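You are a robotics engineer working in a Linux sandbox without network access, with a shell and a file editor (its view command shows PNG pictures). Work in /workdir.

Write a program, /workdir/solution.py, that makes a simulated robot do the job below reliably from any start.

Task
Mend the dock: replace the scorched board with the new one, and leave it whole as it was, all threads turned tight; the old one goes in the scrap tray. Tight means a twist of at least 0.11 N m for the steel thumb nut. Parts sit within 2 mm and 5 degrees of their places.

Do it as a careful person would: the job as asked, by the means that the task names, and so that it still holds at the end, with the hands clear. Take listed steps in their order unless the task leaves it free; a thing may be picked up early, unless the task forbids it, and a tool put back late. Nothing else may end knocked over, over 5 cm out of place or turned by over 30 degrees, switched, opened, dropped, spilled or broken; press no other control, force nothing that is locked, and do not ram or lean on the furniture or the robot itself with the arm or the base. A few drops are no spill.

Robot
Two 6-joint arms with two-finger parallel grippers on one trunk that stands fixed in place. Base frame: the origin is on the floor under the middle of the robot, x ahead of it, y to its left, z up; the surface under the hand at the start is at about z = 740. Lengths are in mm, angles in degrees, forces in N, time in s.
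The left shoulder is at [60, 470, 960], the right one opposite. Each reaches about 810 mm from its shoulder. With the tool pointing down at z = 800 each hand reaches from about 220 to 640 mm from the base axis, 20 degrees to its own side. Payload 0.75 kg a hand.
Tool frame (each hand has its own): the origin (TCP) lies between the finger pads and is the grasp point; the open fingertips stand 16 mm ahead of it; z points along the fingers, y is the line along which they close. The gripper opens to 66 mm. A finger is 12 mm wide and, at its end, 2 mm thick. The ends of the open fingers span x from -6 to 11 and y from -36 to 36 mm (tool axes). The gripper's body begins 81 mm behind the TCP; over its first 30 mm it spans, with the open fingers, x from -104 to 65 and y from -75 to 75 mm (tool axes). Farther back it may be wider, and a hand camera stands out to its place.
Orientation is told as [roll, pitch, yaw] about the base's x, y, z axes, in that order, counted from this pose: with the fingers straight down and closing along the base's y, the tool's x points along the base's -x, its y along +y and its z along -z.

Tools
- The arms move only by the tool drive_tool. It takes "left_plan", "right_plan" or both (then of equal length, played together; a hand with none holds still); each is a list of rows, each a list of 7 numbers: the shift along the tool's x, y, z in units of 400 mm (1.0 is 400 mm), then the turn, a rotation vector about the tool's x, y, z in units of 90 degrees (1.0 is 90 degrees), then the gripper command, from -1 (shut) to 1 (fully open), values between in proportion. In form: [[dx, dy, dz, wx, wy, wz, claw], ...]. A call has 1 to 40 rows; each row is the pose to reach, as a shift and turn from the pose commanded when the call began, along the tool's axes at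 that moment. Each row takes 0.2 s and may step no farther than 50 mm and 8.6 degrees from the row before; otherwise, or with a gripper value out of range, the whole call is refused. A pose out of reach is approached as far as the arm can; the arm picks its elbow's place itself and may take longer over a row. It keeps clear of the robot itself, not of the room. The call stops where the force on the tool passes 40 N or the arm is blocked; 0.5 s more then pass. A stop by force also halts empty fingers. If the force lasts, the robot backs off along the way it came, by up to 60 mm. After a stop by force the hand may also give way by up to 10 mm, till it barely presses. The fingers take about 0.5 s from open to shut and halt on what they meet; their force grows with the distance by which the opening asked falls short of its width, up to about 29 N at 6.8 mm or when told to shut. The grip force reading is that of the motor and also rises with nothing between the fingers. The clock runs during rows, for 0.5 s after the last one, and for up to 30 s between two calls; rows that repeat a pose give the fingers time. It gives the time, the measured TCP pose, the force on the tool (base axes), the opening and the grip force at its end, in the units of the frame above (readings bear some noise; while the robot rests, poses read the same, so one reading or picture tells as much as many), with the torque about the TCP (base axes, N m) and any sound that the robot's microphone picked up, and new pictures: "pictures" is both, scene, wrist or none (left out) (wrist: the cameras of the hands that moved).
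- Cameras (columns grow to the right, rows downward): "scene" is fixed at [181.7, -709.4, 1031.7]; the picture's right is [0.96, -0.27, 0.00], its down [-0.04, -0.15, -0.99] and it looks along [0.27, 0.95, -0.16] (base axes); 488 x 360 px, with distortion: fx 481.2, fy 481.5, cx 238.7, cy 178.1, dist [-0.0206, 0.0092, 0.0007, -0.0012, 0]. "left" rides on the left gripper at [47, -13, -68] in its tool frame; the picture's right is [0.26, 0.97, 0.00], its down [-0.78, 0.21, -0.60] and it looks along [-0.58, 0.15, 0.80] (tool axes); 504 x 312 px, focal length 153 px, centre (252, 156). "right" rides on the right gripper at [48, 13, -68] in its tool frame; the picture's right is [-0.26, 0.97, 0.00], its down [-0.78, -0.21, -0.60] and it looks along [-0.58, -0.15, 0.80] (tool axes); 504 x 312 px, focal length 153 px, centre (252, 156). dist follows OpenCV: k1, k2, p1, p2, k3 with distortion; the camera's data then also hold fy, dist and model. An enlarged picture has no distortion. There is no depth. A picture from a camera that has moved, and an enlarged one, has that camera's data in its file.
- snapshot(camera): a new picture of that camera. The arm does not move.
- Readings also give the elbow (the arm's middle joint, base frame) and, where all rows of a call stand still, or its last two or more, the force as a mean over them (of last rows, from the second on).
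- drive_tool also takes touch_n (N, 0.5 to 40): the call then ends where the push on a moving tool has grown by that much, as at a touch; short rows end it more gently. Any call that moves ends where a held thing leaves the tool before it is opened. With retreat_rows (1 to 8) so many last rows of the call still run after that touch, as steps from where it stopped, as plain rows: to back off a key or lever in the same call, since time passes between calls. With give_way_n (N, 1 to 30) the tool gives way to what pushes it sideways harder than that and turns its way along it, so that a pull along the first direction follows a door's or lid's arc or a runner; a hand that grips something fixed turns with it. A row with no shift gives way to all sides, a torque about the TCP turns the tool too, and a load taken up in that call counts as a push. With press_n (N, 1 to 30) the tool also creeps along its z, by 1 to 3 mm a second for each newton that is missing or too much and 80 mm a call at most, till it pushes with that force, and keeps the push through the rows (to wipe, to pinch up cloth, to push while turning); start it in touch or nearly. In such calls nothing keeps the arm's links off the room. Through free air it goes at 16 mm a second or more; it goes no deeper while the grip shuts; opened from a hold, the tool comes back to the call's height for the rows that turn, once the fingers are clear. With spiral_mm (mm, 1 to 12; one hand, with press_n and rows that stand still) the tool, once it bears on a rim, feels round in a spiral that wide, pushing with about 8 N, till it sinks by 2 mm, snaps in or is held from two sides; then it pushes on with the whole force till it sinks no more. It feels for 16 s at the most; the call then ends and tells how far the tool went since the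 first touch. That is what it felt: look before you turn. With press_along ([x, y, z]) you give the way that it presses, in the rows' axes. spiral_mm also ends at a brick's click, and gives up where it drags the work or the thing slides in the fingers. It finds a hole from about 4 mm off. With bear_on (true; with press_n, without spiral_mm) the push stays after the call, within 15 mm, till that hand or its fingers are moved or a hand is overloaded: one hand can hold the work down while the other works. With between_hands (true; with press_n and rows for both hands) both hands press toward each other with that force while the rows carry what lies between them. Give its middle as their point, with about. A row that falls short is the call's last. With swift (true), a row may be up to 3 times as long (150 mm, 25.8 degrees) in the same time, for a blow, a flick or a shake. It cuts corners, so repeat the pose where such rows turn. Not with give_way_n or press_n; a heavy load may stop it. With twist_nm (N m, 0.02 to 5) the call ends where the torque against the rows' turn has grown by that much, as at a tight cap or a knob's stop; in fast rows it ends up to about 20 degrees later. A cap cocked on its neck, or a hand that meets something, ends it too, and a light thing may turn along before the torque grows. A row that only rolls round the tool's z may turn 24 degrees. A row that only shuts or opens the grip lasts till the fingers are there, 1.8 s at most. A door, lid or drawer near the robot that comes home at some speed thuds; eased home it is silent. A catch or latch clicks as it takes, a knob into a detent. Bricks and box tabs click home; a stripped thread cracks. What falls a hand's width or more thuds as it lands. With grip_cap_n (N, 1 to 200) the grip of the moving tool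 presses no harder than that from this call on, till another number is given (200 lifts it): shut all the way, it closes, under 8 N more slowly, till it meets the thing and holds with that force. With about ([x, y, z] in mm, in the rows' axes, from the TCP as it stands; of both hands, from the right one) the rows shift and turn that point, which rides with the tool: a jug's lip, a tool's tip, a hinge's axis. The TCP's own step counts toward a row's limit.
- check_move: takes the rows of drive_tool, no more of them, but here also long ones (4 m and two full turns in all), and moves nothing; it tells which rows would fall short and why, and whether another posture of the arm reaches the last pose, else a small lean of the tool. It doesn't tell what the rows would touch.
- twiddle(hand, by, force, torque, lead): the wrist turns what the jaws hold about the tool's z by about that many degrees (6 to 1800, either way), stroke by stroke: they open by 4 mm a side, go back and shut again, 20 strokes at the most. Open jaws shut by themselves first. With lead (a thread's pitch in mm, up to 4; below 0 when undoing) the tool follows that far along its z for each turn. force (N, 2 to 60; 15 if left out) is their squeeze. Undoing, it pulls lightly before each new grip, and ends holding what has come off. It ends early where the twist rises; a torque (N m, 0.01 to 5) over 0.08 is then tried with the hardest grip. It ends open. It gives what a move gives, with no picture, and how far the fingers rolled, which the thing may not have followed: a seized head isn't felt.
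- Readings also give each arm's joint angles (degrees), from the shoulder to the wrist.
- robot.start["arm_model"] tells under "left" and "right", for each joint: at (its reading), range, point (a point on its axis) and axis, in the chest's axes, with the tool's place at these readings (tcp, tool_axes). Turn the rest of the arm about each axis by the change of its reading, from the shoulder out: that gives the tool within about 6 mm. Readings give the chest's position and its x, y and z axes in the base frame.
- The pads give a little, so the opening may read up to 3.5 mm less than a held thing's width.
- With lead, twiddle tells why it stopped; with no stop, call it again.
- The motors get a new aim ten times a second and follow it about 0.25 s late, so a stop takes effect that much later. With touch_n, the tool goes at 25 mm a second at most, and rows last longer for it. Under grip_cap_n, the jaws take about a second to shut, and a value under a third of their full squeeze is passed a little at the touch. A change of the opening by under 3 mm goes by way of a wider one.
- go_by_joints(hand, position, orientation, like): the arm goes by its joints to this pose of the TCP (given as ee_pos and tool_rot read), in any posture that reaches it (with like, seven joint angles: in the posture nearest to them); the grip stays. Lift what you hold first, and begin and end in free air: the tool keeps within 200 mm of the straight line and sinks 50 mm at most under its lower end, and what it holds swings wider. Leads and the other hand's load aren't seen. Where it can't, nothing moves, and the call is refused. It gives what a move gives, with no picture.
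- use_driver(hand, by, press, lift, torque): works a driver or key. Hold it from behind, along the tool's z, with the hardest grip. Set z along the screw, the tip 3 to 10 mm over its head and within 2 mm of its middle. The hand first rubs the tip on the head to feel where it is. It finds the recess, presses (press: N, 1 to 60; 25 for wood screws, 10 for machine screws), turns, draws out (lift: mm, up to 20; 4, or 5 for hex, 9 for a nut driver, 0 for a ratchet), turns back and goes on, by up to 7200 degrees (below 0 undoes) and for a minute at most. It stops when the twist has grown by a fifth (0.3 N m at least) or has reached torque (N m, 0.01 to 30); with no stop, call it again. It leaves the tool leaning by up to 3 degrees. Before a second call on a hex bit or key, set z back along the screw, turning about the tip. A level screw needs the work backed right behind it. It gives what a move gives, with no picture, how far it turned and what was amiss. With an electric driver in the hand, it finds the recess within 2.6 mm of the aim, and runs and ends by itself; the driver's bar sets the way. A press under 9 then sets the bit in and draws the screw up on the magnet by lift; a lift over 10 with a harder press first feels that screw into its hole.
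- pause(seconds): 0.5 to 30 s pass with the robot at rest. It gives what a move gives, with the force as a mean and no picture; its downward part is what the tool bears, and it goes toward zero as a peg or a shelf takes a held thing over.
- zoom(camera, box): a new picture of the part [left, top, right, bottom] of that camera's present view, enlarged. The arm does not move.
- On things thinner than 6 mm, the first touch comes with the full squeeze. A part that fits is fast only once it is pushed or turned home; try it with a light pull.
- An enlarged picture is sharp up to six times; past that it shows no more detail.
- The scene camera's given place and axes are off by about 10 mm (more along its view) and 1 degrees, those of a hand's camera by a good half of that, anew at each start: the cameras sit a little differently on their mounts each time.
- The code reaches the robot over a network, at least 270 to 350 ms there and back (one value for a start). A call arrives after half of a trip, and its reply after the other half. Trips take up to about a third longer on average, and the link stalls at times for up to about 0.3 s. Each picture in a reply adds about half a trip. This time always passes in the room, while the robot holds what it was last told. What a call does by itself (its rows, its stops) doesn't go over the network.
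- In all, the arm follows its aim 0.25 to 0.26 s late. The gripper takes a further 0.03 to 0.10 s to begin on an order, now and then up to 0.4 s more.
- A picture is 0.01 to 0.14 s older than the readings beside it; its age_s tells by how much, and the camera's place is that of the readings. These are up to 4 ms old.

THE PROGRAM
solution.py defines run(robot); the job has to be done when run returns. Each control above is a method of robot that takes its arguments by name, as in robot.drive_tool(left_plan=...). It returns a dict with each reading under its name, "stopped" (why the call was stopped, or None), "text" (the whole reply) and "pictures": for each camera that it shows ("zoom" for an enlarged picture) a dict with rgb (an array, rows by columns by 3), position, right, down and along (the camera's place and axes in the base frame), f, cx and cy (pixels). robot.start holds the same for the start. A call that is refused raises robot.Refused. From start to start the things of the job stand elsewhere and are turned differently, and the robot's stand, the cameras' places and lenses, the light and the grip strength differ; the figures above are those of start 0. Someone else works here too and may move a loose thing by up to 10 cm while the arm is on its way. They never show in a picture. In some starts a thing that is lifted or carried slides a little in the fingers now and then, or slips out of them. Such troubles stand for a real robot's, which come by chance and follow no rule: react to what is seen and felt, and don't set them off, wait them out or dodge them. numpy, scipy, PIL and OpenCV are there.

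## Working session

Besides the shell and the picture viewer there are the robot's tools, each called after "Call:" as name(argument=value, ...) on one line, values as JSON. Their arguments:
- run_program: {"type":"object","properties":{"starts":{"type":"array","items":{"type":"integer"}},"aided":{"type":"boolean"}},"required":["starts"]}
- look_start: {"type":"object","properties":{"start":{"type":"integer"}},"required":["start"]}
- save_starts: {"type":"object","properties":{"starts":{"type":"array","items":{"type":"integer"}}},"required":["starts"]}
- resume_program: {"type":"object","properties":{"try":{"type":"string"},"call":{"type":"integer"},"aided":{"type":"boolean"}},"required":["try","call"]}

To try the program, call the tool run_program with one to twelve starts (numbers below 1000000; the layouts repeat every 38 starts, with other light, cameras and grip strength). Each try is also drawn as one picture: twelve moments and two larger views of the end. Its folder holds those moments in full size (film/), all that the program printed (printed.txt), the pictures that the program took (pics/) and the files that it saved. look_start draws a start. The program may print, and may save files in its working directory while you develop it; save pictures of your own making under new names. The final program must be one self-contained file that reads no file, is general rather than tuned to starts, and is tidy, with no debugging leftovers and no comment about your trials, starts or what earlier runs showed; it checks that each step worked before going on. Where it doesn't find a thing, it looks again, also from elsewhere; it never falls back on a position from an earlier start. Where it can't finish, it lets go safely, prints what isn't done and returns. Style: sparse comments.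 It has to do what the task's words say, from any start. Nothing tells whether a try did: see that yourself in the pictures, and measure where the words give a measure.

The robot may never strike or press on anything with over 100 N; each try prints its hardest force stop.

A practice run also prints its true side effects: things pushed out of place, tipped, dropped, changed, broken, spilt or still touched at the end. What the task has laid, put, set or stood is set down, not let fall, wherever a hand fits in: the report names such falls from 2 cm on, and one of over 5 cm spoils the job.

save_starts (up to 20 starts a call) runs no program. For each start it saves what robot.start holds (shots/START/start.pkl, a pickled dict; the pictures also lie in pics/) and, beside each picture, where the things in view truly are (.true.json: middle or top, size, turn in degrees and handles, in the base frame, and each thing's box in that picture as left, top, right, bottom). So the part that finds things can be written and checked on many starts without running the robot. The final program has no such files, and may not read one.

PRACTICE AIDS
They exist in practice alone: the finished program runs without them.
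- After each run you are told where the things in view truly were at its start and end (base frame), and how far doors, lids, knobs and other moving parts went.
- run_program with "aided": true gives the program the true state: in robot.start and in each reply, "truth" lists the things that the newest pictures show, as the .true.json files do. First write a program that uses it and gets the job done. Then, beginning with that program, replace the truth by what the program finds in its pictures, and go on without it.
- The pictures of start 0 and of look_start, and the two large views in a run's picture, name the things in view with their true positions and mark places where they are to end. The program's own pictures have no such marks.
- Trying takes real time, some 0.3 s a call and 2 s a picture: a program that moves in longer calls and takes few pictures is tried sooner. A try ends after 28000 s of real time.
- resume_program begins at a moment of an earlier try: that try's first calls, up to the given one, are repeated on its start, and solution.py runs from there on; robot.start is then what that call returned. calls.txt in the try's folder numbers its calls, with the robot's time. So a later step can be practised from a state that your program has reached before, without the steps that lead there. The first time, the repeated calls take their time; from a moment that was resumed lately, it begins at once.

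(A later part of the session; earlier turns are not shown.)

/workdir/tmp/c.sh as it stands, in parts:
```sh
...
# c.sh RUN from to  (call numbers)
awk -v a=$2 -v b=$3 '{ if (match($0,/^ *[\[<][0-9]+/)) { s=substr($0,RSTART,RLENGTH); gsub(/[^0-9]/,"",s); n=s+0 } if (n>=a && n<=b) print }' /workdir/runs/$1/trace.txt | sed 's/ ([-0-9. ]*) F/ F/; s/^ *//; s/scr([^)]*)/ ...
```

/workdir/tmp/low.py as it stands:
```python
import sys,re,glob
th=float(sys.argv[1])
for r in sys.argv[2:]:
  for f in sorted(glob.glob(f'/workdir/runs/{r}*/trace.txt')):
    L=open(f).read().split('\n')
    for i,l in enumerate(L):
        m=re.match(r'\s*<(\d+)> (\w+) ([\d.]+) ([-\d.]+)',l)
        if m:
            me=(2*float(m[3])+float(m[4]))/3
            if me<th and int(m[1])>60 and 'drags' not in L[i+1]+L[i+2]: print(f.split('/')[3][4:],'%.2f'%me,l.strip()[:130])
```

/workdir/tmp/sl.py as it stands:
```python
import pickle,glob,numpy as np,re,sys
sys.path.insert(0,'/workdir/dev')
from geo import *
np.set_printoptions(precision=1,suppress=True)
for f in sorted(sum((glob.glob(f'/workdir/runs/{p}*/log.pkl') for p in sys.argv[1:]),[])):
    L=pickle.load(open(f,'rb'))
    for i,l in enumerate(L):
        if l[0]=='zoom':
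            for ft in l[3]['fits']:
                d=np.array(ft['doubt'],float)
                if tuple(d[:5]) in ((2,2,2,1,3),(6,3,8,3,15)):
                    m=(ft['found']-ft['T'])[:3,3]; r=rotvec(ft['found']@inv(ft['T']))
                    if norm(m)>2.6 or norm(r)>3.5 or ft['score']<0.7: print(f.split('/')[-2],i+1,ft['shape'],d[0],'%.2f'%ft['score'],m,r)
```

Call:
run_program(starts=[266,268,275,281,282,288,290,298,301,303,291,293], aided=true)

```text
start 266: the program ran to its end; ended at 1240 s after 789 calls; force stops 0; side effects: none; picture: runs/063_start266/film.png
truly, at the start (base frame, mm): new board middle [465.0, -90.0, 748.0], turned -156.0 degrees; dock cover middle [380.0, 45.0, 768.0], turned -90.0 degrees; steel thumb nut middle [380.0, 100.0, 784.0], turned -90.0 degrees; steel thumb nut middle [380.0, -5.0, 784.0], turned -90.0 degrees; scrap tray top [405.0, 204.0, 744.0], turned 13.0 degrees; dock base middle [380.0, 45.0, 766.0], turned -90.0 degrees; scrap tray middle [405.0, 204.0, 750.0], turned 13.0 degrees; dock leaflet middle [655.0, -64.0, 873.0], turned -95.0 degrees
truly, at the end (base frame, mm): new board middle [380.0, 46.0, 765.0], turned -90.0 degrees; dock cover middle [380.0, 45.0, 768.0], turned -90.0 degrees; steel thumb nut middle [381.0, 101.0, 784.0], turned -81.0 degrees; steel thumb nut middle [380.0, -4.0, 784.0], turned -64.0 degrees; scorched board middle [405.0, 204.0, 752.0], turned 13.0 degrees; scrap tray top [405.0, 204.0, 744.0], turned 13.0 degrees; middle frame middle [490.0, -480.0, 751.0], turned -92.0 degrees; scrap tray middle [405.0, 204.0, 750.0], turned 13.0 degrees; screen unit middle [620.0, -490.0, 746.0], turned -88.0 degrees; dock base middle [380.0, 46.0,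 766.0], turned -90.0 degrees; back shell middle [495.0, -700.0, 763.0], turned -90.0 degrees
A thumb nut is down and has borne 0.21 N m.
A thumb nut is down and has borne 0.21 N m.

start 268: the program ran to its end; ended at 1235 s after 796 calls; force stops 0; side effects: none; picture: runs/063_start268/film.png
truly, at the start (base frame, mm): new board middle [284.0, -54.0, 748.0], turned -167.0 degrees; dock cover middle [430.0, 45.0, 768.0], turned -90.0 degrees; steel thumb nut middle [430.0, 100.0, 784.0], turned -90.0 degrees; steel thumb nut middle [430.0, -5.0, 784.0], turned -90.0 degrees; scrap tray top [546.0, 79.0, 744.0], turned -99.0 degrees; dock base middle [430.0, 45.0, 766.0], turned -90.0 degrees; scrap tray middle [546.0, 79.0, 750.0], turned -99.0 degrees; dock leaflet middle [774.0, -1.0, 873.0], turned -80.0 degrees
truly, at the end (base frame, mm): dock cover middle [430.0, 44.0, 768.0], turned -91.0 degrees; steel thumb nut middle [430.0, 100.0, 784.0], turned -75.0 degrees; steel thumb nut middle [429.0, -5.0, 784.0], turned -70.0 degrees; scorched board middle [545.0, 80.0, 752.0], turned -100.0 degrees; scrap tray top [546.0, 79.0, 744.0], turned -99.0 degrees; middle frame middle [540.0, -480.0, 751.0], turned -92.0 degrees
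A thumb nut is down and has borne 0.21 N m.
A thumb nut is down and has borne 0.21 N m.

start 275: the program ran to its end; ended at 1244 s after 802 calls; force stops 0; side effects: none; picture: runs/063_start275/film.png
truly, at the start (base frame, mm): new board middle [320.0, 12.0, 748.0], turned 143.0 degrees; dock cover middle [480.0, -55.0, 768.0], turned -90.0 degrees; steel thumb nut middle [480.0, 0.0, 784.0], turned -90.0 degrees; steel thumb nut middle [480.0, -105.0, 784.0], turned -90.0 degrees; scrap tray top [609.0, 37.0, 744.0], turned -77.0 degrees; dock base middle [480.0, -55.0, 766.0], turned -90.0 degrees; scrap tray middle [609.0, 37.0, 750.0], turned -77.0 degrees
truly, at the end (base frame, mm): new board middle [480.0, -56.0, 765.0], turned -91.0 degrees; dock cover middle [479.0, -56.0, 768.0], turned -91.0 degrees; steel thumb nut middle [480.0, -105.0, 784.0], turned -77.0 degrees; scorched board middle [611.0, 38.0, 752.0], turned -66.0 degrees; scrap tray top [610.0, 37.0, 744.0], turned -77.0 degrees; middle frame middle [590.0, -580.0, 751.0], turned -92.0 degrees
A thumb nut is down and has borne 0.13 N m.
A thumb nut is down and has borne 0.21 N m.

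start 281: the program ran to its end; ended at 1369 s after 880 calls; force stops 0; side effects: none; picture: runs/063_start281/film.png
truly, at the start (base frame, mm): new board middle [540.0, -2.0, 748.0], turned 139.0 degrees; dock cover middle [430.0, -5.0, 768.0], turned -90.0 degrees; steel thumb nut middle [430.0, 50.0, 784.0], turned -90.0 degrees; steel thumb nut middle [430.0, -55.0, 784.0], turned -90.0 degrees; scrap tray top [531.0, 131.0, 744.0], turned -84.0 degrees; dock base middle [430.0, -5.0, 766.0], turned -90.0 degrees; scrap tray middle [531.0, 131.0, 750.0], turned -84.0 degrees
truly, at the end (base frame, mm): dock cover middle [429.0, -6.0, 768.0], turned -91.0 degrees; steel thumb nut middle [430.0, -55.0, 784.0], turned -74.0 degrees; scorched board middle [531.0, 132.0, 752.0], turned -84.0 degrees; scrap tray top [531.0, 131.0, 744.0], turned -84.0 degrees; middle frame middle [540.0, -530.0, 751.0], turned -92.0 degrees; scrap tray middle [531.0, 131.0, 750.0], turned -84.0 degrees
Trying again: the fingers met something beside the new board.
A thumb nut is down and has borne 0.21 N m.
A thumb nut is down and has borne 0.21 N m.

start 282: the program ran to its end; ended at 1231 s after 780 calls; force stops 0; side effects: none; picture: runs/063_start282/film.png
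truly, at the start (base frame, mm): new board middle [287.0, 232.0, 748.0], turned -87.0 degrees; dock cover middle [380.0, 95.0, 768.0], turned -90.0 degrees; steel thumb nut middle [380.0, 150.0, 784.0], turned -90.0 degrees; steel thumb nut middle [380.0, 45.0, 784.0], turned -90.0 degrees; scrap tray top [501.0, 213.0, 744.0], turned -101.0 degrees; dock base middle [380.0, 95.0, 766.0], turned -90.0 degrees; scrap tray middle [501.0, 213.0, 750.0], turned -101.0 degrees
truly, at the end (base frame, mm): new board middle [380.0, 95.0, 765.0], turned -90.0 degrees; dock cover middle [379.0, 94.0, 768.0], turned -90.0 degrees; steel thumb nut middle [380.0, 150.0, 784.0], turned -75.0 degrees; steel thumb nut middle [380.0, 45.0, 784.0], turned -81.0 degrees; scorched board middle [500.0, 216.0, 752.0], turned -100.0 degrees; scrap tray top [502.0, 213.0, 744.0], turned -101.0 degrees; middle frame middle [490.0, -430.0, 751.0], turned -92.0 degrees; scrap tray middle [502.0, 213.0, 750.0], turned -101.0 degrees; dock base middle [380.0, 95.0, 766.0], turned -90.0 degrees; back shell middle [495.0, -650.0, 763.0], turned -90.0 degrees; screen unit middle [620.0, -440.0, 746.0], turned -88.0 degrees
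A thumb nut is down and has borne 0.21 N m.
A thumb nut is down and has borne 0.21 N m.

start 288: the program ran to its end; ended at 1261 s after 804 calls; force stops 0; side effects: none; picture: runs/063_start288/film.png
truly, at the start (base frame, mm): new board middle [344.0, -221.0, 748.0], turned -118.0 degrees; dock cover middle [430.0, -55.0, 768.0], turned -90.0 degrees; steel thumb nut middle [430.0, 0.0, 784.0], turned -90.0 degrees; steel thumb nut middle [430.0, -105.0, 784.0], turned -90.0 degrees; scrap tray top [573.0, 86.0, 744.0], turned -81.0 degrees; dock base middle [430.0, -55.0, 766.0], turned -90.0 degrees; scrap tray middle [573.0, 86.0, 750.0], turned -81.0 degrees; dock leaflet middle [760.0, -181.0, 873.0], turned -85.0 degrees
truly, at the end (base frame, mm): new board middle [430.0, -55.0, 765.0], turned -91.0 degrees; dock cover middle [429.0, -54.0, 768.0], turned -91.0 degrees; steel thumb nut middle [431.0, 0.0, 784.0], turned -62.0 degrees; steel thumb nut middle [430.0, -105.0, 784.0], turned -71.0 degrees; scorched board middle [573.0, 86.0, 752.0], turned -80.0 degrees; scrap tray top [573.0, 85.0, 744.0], turned -81.0 degrees; middle frame middle [540.0, -580.0, 751.0], turned -92.0 degrees; dock base middle [430.0, -55.0, 766.0], turned -91.0 degrees
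A thumb nut is down and has borne 0.13 N m.
A thumb nut is down and has borne 0.13 N m.

start 290: the program ran to its end; ended at 1157 s after 774 calls; force stops 0; side effects: none; picture: runs/063_start290/film.png
truly, at the start (base frame, mm): new board middle [309.0, 287.0, 748.0], turned -8.0 degrees; dock cover middle [380.0, 145.0, 768.0], turned -90.0 degrees; steel thumb nut middle [380.0, 200.0, 784.0], turned -90.0 degrees; steel thumb nut middle [380.0, 95.0, 784.0], turned -90.0 degrees; scrap tray top [485.0, 298.0, 744.0], turned -89.0 degrees; dock base middle [380.0, 145.0, 766.0], turned -90.0 degrees; scrap tray middle [485.0, 298.0, 750.0], turned -89.0 degrees; dock leaflet middle [694.0, 32.0, 873.0], turned -102.0 degrees
truly, at the end (base frame, mm): new board middle [380.0, 146.0, 765.0], turned -90.0 degrees; dock cover middle [380.0, 145.0, 768.0], turned -90.0 degrees; steel thumb nut middle [381.0, 200.0, 784.0], turned -71.0 degrees; steel thumb nut middle [379.0, 95.0, 784.0], turned -80.0 degrees; scorched board middle [487.0, 300.0, 752.0], turned -89.0 degrees; scrap tray top [485.0, 298.0, 744.0], turned -89.0 degrees; middle frame middle [490.0, -380.0, 751.0], turned -92.0 degrees; scrap tray middle [485.0, 298.0, 750.0], turned -89.0 degrees; dock base middle [380.0, 145.0, 766.0], turned -91.0 degrees; back shell middle [495.0, -600.0, 763.0], turned -90.0 degrees; screen unit middle [620.0, -390.0, 746.0], turned -88.0 degrees
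A thumb nut is down and has borne 0.21 N m.
A thumb nut is down and has borne 0.21 N m.

start 298: the program ran to its end; ended at 1331 s after 896 calls; force stops 0; side effects: none; picture: runs/063_start298/film.png
truly, at the start (base frame, mm): new board middle [338.0, -74.0, 748.0], turned 99.0 degrees; dock cover middle [380.0, 95.0, 768.0], turned -90.0 degrees; steel thumb nut middle [380.0, 150.0, 784.0], turned -90.0 degrees; steel thumb nut middle [380.0, 45.0, 784.0], turned -90.0 degrees; scrap tray top [328.0, 252.0, 744.0], turned -158.0 degrees; scrap tray middle [328.0, 252.0, 750.0], turned -158.0 degrees; dock base middle [380.0, 95.0, 766.0], turned -90.0 degrees; dock leaflet middle [622.0, 3.0, 873.0], turned -82.0 degrees
truly, at the end (base frame, mm): dock cover middle [379.0, 96.0, 768.0], turned -90.0 degrees; steel thumb nut middle [380.0, 150.0, 784.0], turned -74.0 degrees; steel thumb nut middle [380.0, 45.0, 784.0], turned -60.0 degrees; scorched board middle [329.0, 252.0, 752.0], turned 22.0 degrees; scrap tray top [328.0, 252.0, 744.0], turned -158.0 degrees; scrap tray middle [328.0, 252.0, 750.0], turned -158.0 degrees; middle frame middle [490.0, -430.0, 751.0], turned -92.0 degrees; dock base middle [380.0, 95.0, 766.0], turned -90.0 degrees; back shell middle [495.0, -650.0, 763.0], turned -90.0 degrees; screen unit middle [620.0, -440.0, 746.0], turned -88.0 degrees
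A thumb nut is down and has borne 0.13 N m.
Trying again: the right arm fell short (stopped in row 16 (right hand): the held thing left the tool; the commanded pose is now the measured one).
A thumb nut is down and has borne 0.13 N m.

start 301: the program ran to its end; ended at 1231 s after 828 calls; force stops 0; side effects: none; picture: runs/063_start301/film.png
truly, at the start (base frame, mm): new board middle [332.0, -1.0, 748.0], turned 29.0 degrees; dock cover middle [480.0, 45.0, 768.0], turned -90.0 degrees; steel thumb nut middle [480.0, 100.0, 784.0], turned -90.0 degrees; steel thumb nut middle [480.0, -5.0, 784.0], turned -90.0 degrees; scrap tray top [358.0, 168.0, 744.0], turned -53.0 degrees; scrap tray middle [358.0, 168.0, 750.0], turned -53.0 degrees; dock base middle [480.0, 45.0, 766.0], turned -90.0 degrees; dock leaflet middle [696.0, 17.0, 873.0], turned -75.0 degrees
truly, at the end (base frame, mm): new board middle [480.0, 46.0, 765.0], turned -91.0 degrees; dock cover middle [480.0, 44.0, 768.0], turned -91.0 degrees; steel thumb nut middle [481.0, 100.0, 784.0], turned -86.0 degrees; steel thumb nut middle [480.0, -5.0, 784.0], turned -70.0 degrees; scorched board middle [358.0, 169.0, 752.0], turned -53.0 degrees; scrap tray top [358.0, 168.0, 744.0], turned -53.0 degrees; scrap tray middle [358.0, 168.0, 750.0], turned -53.0 degrees; middle frame middle [590.0, -480.0, 751.0], turned -92.0 degrees
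A thumb nut is down and has borne 0.13 N m.
A thumb nut is down and has borne 0.21 N m.

start 303: the program ran to its end; ended at 1183 s after 800 calls; force stops 0; side effects: none; picture: runs/063_start303/film.png
truly, at the start (base frame, mm): new board middle [494.0, -192.0, 748.0], turned -104.0 degrees; dock cover middle [430.0, -55.0, 768.0], turned -90.0 degrees; steel thumb nut middle [430.0, 0.0, 784.0], turned -90.0 degrees; steel thumb nut middle [430.0, -105.0, 784.0], turned -90.0 degrees; scrap tray top [461.0, 89.0, 748.0], turned 23.0 degrees; scrap tray middle [461.0, 90.0, 754.0], turned 23.0 degrees; dock base middle [430.0, -55.0, 766.0], turned -90.0 degrees; dock leaflet middle [753.0, -91.0, 873.0], turned -74.0 degrees
truly, at the end (base frame, mm): new board middle [430.0, -55.0, 765.0], turned -90.0 degrees; dock cover middle [430.0, -55.0, 768.0], turned -91.0 degrees; steel thumb nut middle [430.0, 0.0, 784.0], turned -83.0 degrees; steel thumb nut middle [430.0, -105.0, 784.0], turned -72.0 degrees; scorched board middle [461.0, 89.0, 756.0], turned 23.0 degrees; scrap tray top [461.0, 89.0, 748.0], turned 23.0 degrees; middle frame middle [540.0, -580.0, 751.0], turned -92.0 degrees; scrap tray middle [461.0, 90.0, 754.0], turned 23.0 degrees; dock base middle [430.0, -55.0, 766.0], turned -90.0 degrees
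A thumb nut is down and has borne 0.21 N m.
A thumb nut is down and has borne 0.21 N m.

start 291: the program ran to its end; ended at 1206 s after 799 calls; force stops 0; side effects: none; picture: runs/063_start291/film.png
truly, at the start (base frame, mm): new board middle [279.0, -122.0, 748.0], turned 178.0 degrees; dock cover middle [430.0, 45.0, 768.0], turned -90.0 degrees; steel thumb nut middle [430.0, 100.0, 784.0], turned -90.0 degrees; steel thumb nut middle [430.0, -5.0, 784.0], turned -90.0 degrees; scrap tray top [549.0, 170.0, 744.0], turned -88.0 degrees; dock base middle [430.0, 45.0, 766.0], turned -90.0 degrees; scrap tray middle [549.0, 170.0, 750.0], turned -88.0 degrees; dock leaflet middle [736.0, -2.0, 873.0], turned -98.0 degrees
truly, at the end (base frame, mm): new board middle [430.0, 45.0, 765.0], turned -91.0 degrees; dock cover middle [429.0, 45.0, 768.0], turned -91.0 degrees; steel thumb nut middle [431.0, 100.0, 784.0], turned -75.0 degrees; steel thumb nut middle [429.0, -5.0, 784.0], turned -80.0 degrees; scorched board middle [548.0, 173.0, 752.0], turned -88.0 degrees; scrap tray top [549.0, 170.0, 744.0], turned -88.0 degrees; middle frame middle [540.0, -480.0, 751.0], turned -92.0 degrees; scrap tray middle [549.0, 170.0, 750.0], turned -88.0 degrees
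A thumb nut is down and has borne 0.21 N m.
A thumb nut is down and has borne 0.13 N m.

start 293: the program ran to its end; ended at 1240 s after 817 calls; force stops 0; side effects: none; picture: runs/063_start293/film.png
truly, at the start (base frame, mm): new board middle [336.0, -56.0, 748.0], turned -68.0 degrees; dock cover middle [380.0, 145.0, 768.0], turned -90.0 degrees; steel thumb nut middle [380.0, 200.0, 784.0], turned -90.0 degrees; steel thumb nut middle [380.0, 95.0, 784.0], turned -90.0 degrees; scrap tray top [397.0, 295.0, 744.0], turned 153.0 degrees; dock base middle [380.0, 145.0, 766.0], turned -90.0 degrees; scrap tray middle [397.0, 295.0, 750.0], turned 153.0 degrees; dock leaflet middle [670.0, 139.0, 873.0], turned -88.0 degrees
truly, at the end (base frame, mm): new board middle [380.0, 146.0, 765.0], turned -91.0 degrees; dock cover middle [380.0, 145.0, 768.0], turned -91.0 degrees; steel thumb nut middle [380.0, 200.0, 784.0], turned -70.0 degrees; steel thumb nut middle [380.0, 95.0, 784.0], turned -78.0 degrees; scorched board middle [398.0, 295.0, 752.0], turned -27.0 degrees; scrap tray top [397.0, 295.0, 744.0], turned 153.0 degrees; scrap tray middle [397.0, 295.0, 750.0], turned 153.0 degrees; middle frame middle [490.0, -380.0, 751.0], turned -92.0 degrees; dock base middle [380.0, 145.0, 766.0], turned -90.0 degrees; back shell middle [495.0, -600.0, 763.0], turned -90.0 degrees; screen unit middle [620.0, -390.0, 746.0], turned -88.0 degrees
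Trying again: the new board was not where it had been.
A thumb nut is down and has borne 0.13 N m.
A thumb nut is down and has borne 0.21 N m.
```

```bash
cd /workdir; cat > tmp/end.sh <<'E'
#!/bin/bash
# last truth of each run, odd events
for r in /workdir/runs/$1*; do echo -n "$(basename $r) "; grep TRUE $r/trace.txt | tail -1 | sed 's/ *TRUE//; s/scr([^)]*)//; s/;[-0-9]*,/;/g'; done
E
chmod +x tmp/end.sh; tmp/end.sh 063; python3 tmp/low.py 0.72 063 | cut -c1-130; python3 tmp/sl.py 063; grep -h slant runs/063*/trace.txt | awk '{print $2}' | sort -n | tail -3; grep -B9 -A3 "Trying" runs/063_start281/trace.txt | cut -c1-150;  grep -B12 -A2 "Trying" runs/063_start298/trace.txt | sed 's/scr([^)]*)//g; s/sco([^)]*)//g; s/new([^)]*)//g' | cut -c1-150
```

```text
063_start266  new(380 46 765;0) cov(380 45 768;0) ste(381 101 784;0) ste(380 -4 784;0) bas(380 46 766;0) 
063_start268  new(430 45 765;0) cov(430 44 768;0) ste(430 100 784;0) ste(429 -5 784;0) bas(430 45 766;0) 
063_start275  new(480 -56 765;0) cov(479 -56 768;0) ste(481 0 784;0) ste(480 -105 784;0) bas(480 -55 766;0) 
063_start281  new(430 -5 765;0) cov(429 -6 768;0) ste(431 50 784;0) ste(430 -55 784;0) bas(430 -5 766;0) 
063_start282  new(380 95 765;0) cov(379 94 768;0) ste(380 150 784;0) ste(380 45 784;0) bas(380 95 766;0) 
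063_start288  new(430 -55 765;0) cov(429 -54 768;0) ste(431 0 784;0) ste(430 -105 784;0) bas(430 -55 766;0) 
063_start290  new(380 146 765;0) cov(380 145 768;0) ste(381 200 784;0) ste(379 95 784;0) bas(380 145 766;0) 
063_start291  new(430 45 765;0) cov(429 45 768;0) ste(431 100 784;0) ste(429 -5 784;0) bas(430 45 766;0) 
063_start293  new(380 146 765;0) cov(380 145 768;0) ste(380 200 784;0) ste(380 95 784;0) bas(380 145 766;0) 
063_start298  new(379 95 765;0) cov(379 96 768;0) ste(380 150 784;0) ste(380 45 784;0) bas(380 95 766;0) 
063_start301  new(480 46 765;0) cov(480 44 768;0) ste(481 100 784;0) ste(480 -5 784;0) bas(480 45 766;0) 
063_start303  new(430 -55 765;0) cov(430 -55 768;0) ste(430 0 784;0) ste(430 -105 784;0) bas(430 -55 766;0) 
start268 0.71 <434> BASE 0.78 0.56 at (427.4 48.4 751.7) -90.8 tilt 0.0 moved (1.0 1.1 -0.3) (-0.0 -0.0 -0.1)
start275 0.00 <309> NUT 0.00 0.00 at (481.0 -1.1 807.1) 48.1 tilt 0.1 moved (0.0 0.0 0.0) (0.0 0.0 0.0)
start275 0.62 <316> NUT 0.64 0.59 at (310.9 -62.8 764.7) 58.5 tilt 0.3 moved (0.3 0.1 -0.1) (0.1 -0.1 0.0)
start275 0.58 <317> NUT 0.61 0.51 at (311.4 -61.7 763.1) 58.5 tilt 0.2 moved (0.8 1.3 -1.5) (0.1 0.4 -0.0)
start275 0.67 <318> NUT 0.68 0.64 at (312.0 -61.6 763.5) 58.5 tilt 2.9 moved (1.4 1.5 -1.0) (2.4 -1.8 0.0)
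start275 0.50 <334> NUT 0.50 0.50 at (311.8 -61.6 739.9) 58.3 tilt 0.0 moved (0.1 -0.3 -0.1) (0.0 -0.0 -0.0)
start275 0.62 <335> NUT 0.69 0.49 at (313.9 -57.4 742.2) 58.3 tilt 0.0 moved (2.2 3.9 2.2) (0.0 -0.0 -0.0)
start275 0.54 <502> NUT 0.54 0.53 at (315.2 -59.5 740.3) 58.3 tilt 0.0 moved (0.4 0.2 0.3) (0.0 -0.0 0.0)
start288 0.62 <322> NUT 0.62 0.61 at (340.1 -337.2 739.7) 25.4 tilt 0.0 moved (-2.6 -1.8 -0.3) (-0.0 0.0 0.0)
start288 0.68 <390> OLD_BOARD 0.72 0.61 at (572.4 89.7 767.7) -80.5 tilt 0.7 moved (0.1 -1.0 -0.5) (-0.2 -0.5 0.1)
start291 0.71 <373> BASE 0.83 0.48 at (428.0 51.8 752.6) -89.3 tilt 0.3 moved (-0.1 1.1 0.6) (-0.3 -0.1 -0.2)
start293 0.02 <404> NEW_BOARD 0.03 0.00 at (324.4 -59.2 740.2) -67.6 tilt 0.0 moved (-10.9 -4.6 0.2) (-0.0 0.0 -0.5)
start293 0.09 <405> NEW_BOARD 0.09 0.09 at (300.3 -75.0 737.9) -61.5 tilt 0.2 moved (-35.0 -20.5 -2.1) (0.0 0.2 5.6)
start298 0.69 <191> NUT 0.72 0.63 at (356.9 -177.2 739.8) 44.5 tilt 0.0 moved (-0.0 -0.4 -0.2) (-0.0 0.0 -0.0)
start303 0.61 <396> OLD_BOARD 0.67 0.48 at (460.3 87.5 741.9) 21.9 tilt 0.2 moved (0.1 -0.7 -2.1) (-0.2 0.1 0.2)
063_start275 309 NUT 2.0 0.00 [0. 0. 0.] [0. 0. 0.]
063_start275 310 NUT 6.0 0.76 [-2.5 -2.1 -6.1] [-4.5  4.4  0. ]
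063_start275 316 NUT 2.0 0.64 [ 0.3  0.1 -0.1] [ 0.1 -0.1  0. ]
063_start275 317 NUT 6.0 0.61 [ 0.8  1.3 -1.5] [ 0.1  0.4 -0. ]
063_start275 318 NUT 6.0 0.68 [ 1.4  1.5 -1. ] [ 2.4 -1.8  0. ]
063_start281 305 NUT 2.0 0.86 [ 1.5 -0.5  2.1] [-0.1 -0.3  0. ]
063_start290 389 OLD_BOARD 2.0 0.98 [ 0.1 -1.4 -2.9] [-0.4 -0.2  0.3]
1.2
1.2
1.2
  [413] 649.6 l (539.3 6.3 814.0) e(-0.8 0.6 -2.0) (0.5 0.2 0.0) F(-7.4 7.5 0.0) Tz -0.01 q7 4.0 gap 31.9
  [414] 652.4 l (538.5 6.6 766.0) e(-1.6 0.9 -4.7) (0.4 0.3 -0.2) F(-4.8 5.8 0.9) Tz 0.05 q7 4.0 gap 31.9
    <415> NEW_BOARD 0.94 0.96 at (536.7 10.0 740.2) 138.1 tilt 0.2 moved (0.4 0.8 0.2) (0.2 -0.1 -0.0)
  [416] 654.6 l (538.6 7.7 763.1) e(-1.9 1.3 -3.6) (0.5 0.5 -0.1) F(-6.6 6.2 0.7) Tz -0.01 q7 3.9 gap 31.9
  [417] 655.9 l (538.5 7.9 759.4) e(-1.9 1.5 -3.3) (0.6 0.6 -0.1) F(-6.2 6.5 2.7) Tz 0.03 q7 3.9 gap 31.9
    <418> NEW_BOARD 0.94 0.97 at (536.9 10.1 740.0) 138.1 tilt 0.1 moved (0.3 0.2 -0.0) (0.1 -0.1 -0.0)
  [419] 657.7 l (540.0 7.9 759.3) e(-0.8 1.3 -2.3) (0.4 0.5 -0.2) F(-7.3 7.8 2.2) Tz 0.0 q7 3.8 gap 31.9
  [420] 659.1 l (540.0 8.0 750.8) e(-0.7 1.4 -1.8) (0.5 0.6 -0.2) F(-7.5 7.5 2.2) Tz -0.02 q7 3.8 gap 31.9
  [421] 660.4 l (543.2 6.5 752.6) e(2.4 -0.1 4.0) (-0.0 -0.3 0.4) F(-1.6 1.9 2.3) Tz 0.07 q7 4.8 gap 31.9
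Trying again: the fingers met something beside the new board.
      TRUE new(540 -2 748;139,0) cov(297 99 756;-90,0) ste(392 164 745;-43,0) ste(408 -170 745;-49,0) bas(429 -5 766;-90,0) scr(531 131 750;-84,0)
STATE 421 6 660.4
      TRUE new(540 -2 748;139,0) cov(297 99 756;-90,0) ste(392 164 745;-43,0) ste(408 -170 745;-49,0) bas(429 -5 766;-90,0) scr(531 131 750;-84,0)
  [799] 1180.5 r (380.1 43.8 782.9) e(0.4 -1.6 -1.6) (-0.3 0.1 0.2) F(-3.6 -4.1 -0.3) Tz -0.02 q7 -28.7 gap 13.9
  [800] 1185.0 r (380.1 43.1 782.4) e(-1.3 -1.2 -0.8) (-0.4 0.4 0.1) F(-4.5 -6.3 0.5) Tz 0.03 q7 21.8 gap 13.6
    stroke -45 lean 11
      TRUE  cov(379 95 768;-91,0) ste(380 150 784;-74,0) ste(379 45 784;-33,0) bas(380 95 767;-90,0) 
  [802] 1187.4 r (381.4 43.7 784.1) e(-0.0 -0.6 0.9) (-0.4 0.2 -0.2) F(-1.7 -3.4 0.9) Tz -0.01 q7 22.3 gap 23.8
  [803] 1189.3 r (380.8 42.5 789.7) e(-0.6 -1.8 -3.2) (-0.5 0.2 -0.3) F(1.6 2.9 -3.4) Tz 0.0 q7 22.4 gap 26.5
  [804] 1190.3 r (380.9 42.9 793.5) e(-0.5 -1.3 -3.5) (-0.4 0.1 -0.3) F(0.9 0.4 -3.1) Tz 0.05 q7 22.4 gap 22.8
  [805] 1193.0 r (378.0 44.0 795.2) e(-0.0 2.0 2.4) (0.1 -0.3 -0.0) F(0.7 2.6 -0.1) Tz 0.0 q7 -160.4 gap 22.8
  [806] 1194.4 r (376.5 41.6 784.2) e(-1.5 -0.5 -1.6) (-0.6 0.2 0.0) F(-0.2 0.3 2.0) Tz 0.01 q7 -160.5 gap 22.8
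  [807] 1195.4 r (376.5 40.9 781.0) e(-1.5 -1.1 -1.7) (-0.8 0.3 -0.0) F(-1.5 -2.6 2.4) Tz -0.06 q7 -160.5 gap 22.8
  [808] 1196.6 r (377.4 41.2 781.2) e(-0.6 -0.8 -1.6) (-0.4 0.1 0.1) F(0.5 0.6 -0.7) Tz 0.0 q7 -160.7 gap 13.9
  [809] 1200.9 r (380.2 46.5 785.6) e(0.9 5.3 2.9) (0.9 -0.7 2.7) F(3.7 5.2 -0.4) Tz 0.01 q7 151.7 gap 10.9 stopped in row 16 (right hand): the held t
Trying again: the right arm fell short (stopped in row 16 (right hand): the held thing left the tool; the commanded pose is now the measured one).
      TRUE  cov(378 93 776;-90,6) ste(379 145 797;-74,6) ste(378 41 786;-58,6) bas(379 92 774;-90,6) 
STATE 809 9 1200.9
```

```bash
cd /workdir; ls; ls dev tmp; ls runs | tail -30; wc -l dev/*.py
```

```text
dev
pics
runs
shots
solution.py
start0
tmp
dev:
arm.py
arm_old.py
build.py
dbg.py
devlib.py
devrun.py
e1.py
e10.py
e11.py
e12.py
e13.py
e14.py
e15.py
e16.py
e17.py
e18.py
e19.py
e2.py
e20.py
e21.py
e22.py
e23.py
e24.py
e25.py
e26.py
e27.py
e3.py
e4.py
e5.py
e6.py
e7.py
e8.py
e9.py
geo.py
job.py
kin0.py
lib0.py
models.py
models0.py
scene.py
shape.py
t1.py
t2.py
t3.py
t4.py
t5.py
vis.py

tmp:
a.png
arm_v2.py
b.png
b1.py
c.sh
click.py
devlib_v2.py
dl.py
ds.py
ds_BASE.pkl
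ds_COVER.pkl
ds_FITTED_COVER.pkl
ds_NEW_BOARD.pkl
ds_NUT.pkl
ds_OLD_BOARD.pkl
ds_TRAY.pkl
e.py
ed.py
edit1.py
edit2.py
end.sh
f.py
fits1.pkl
fits2.pkl
g.py
j.py
job_v1.py
job_v2.py
k1.py
k2.py
k3.py
k4.py
k5.py
k6.py
l1.py
l2.py
l3.py
ld.py
ln.py
low.py
m1.py
m2.py
m3.py
mont.py
mounts.pkl
mv.py
n1.py
n2.py
o.sh
o1
o2
p1.py
p2.py
pe.py
plot.py
r1.py
r2.py
reg.py
s.py
scene_v1.py
set7.pkl
sl.py
t.sh
tab.py
tr1.py
trace.txt
tt.py
v1.py
v10.py
v11.py
v12.py
v13.py
v2.py
v3.py
v4.py
v5.py
v6.py
v7.py
v8.py
v9.py
vis_old.py
vis_v2.py
057_start215
057_start217
057_start218
057_start219
057_start220
057_start221
058_start215
059_start215
060_start227
060_start230
060_start237
060_start244
060_start250
060_start252
060_start260
060_start263
061_start237
062_start237
063_start266
063_start268
063_start275
063_start281
063_start282
063_start288
063_start290
063_start291
063_start293
063_start298
063_start301
063_start303
   340 dev/arm.py
   139 dev/arm_old.py
    15 dev/build.py
    80 dev/dbg.py
    51 dev/devlib.py
    15 dev/devrun.py
    41 dev/e1.py
    41 dev/e10.py
    58 dev/e11.py
    56 dev/e12.py
    20 dev/e13.py
    25 dev/e14.py
    22 dev/e15.py
     6 dev/e16.py
    48 dev/e17.py
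    16 dev/e18.py
    21 dev/e19.py
    60 dev/e2.py
    22 dev/e20.py
    12 dev/e21.py
    17 dev/e22.py
    33 dev/e23.py
    26 dev/e24.py
    21 dev/e25.py
    24 dev/e26.py
     8 dev/e27.py
    24 dev/e3.py
    22 dev/e4.py
    81 dev/e5.py
    83 dev/e6.py
    24 dev/e7.py
    31 dev/e8.py
    21 dev/e9.py
    78 dev/geo.py
   598 dev/job.py
    24 dev/kin0.py
    53 dev/lib0.py
    72 dev/models.py
    34 dev/models0.py
   313 dev/scene.py
    81 dev/shape.py
    18 dev/t1.py
     8 dev/t2.py
    12 dev/t3.py
    21 dev/t4.py
     7 dev/t5.py
   270 dev/vis.py
  3092 total
```

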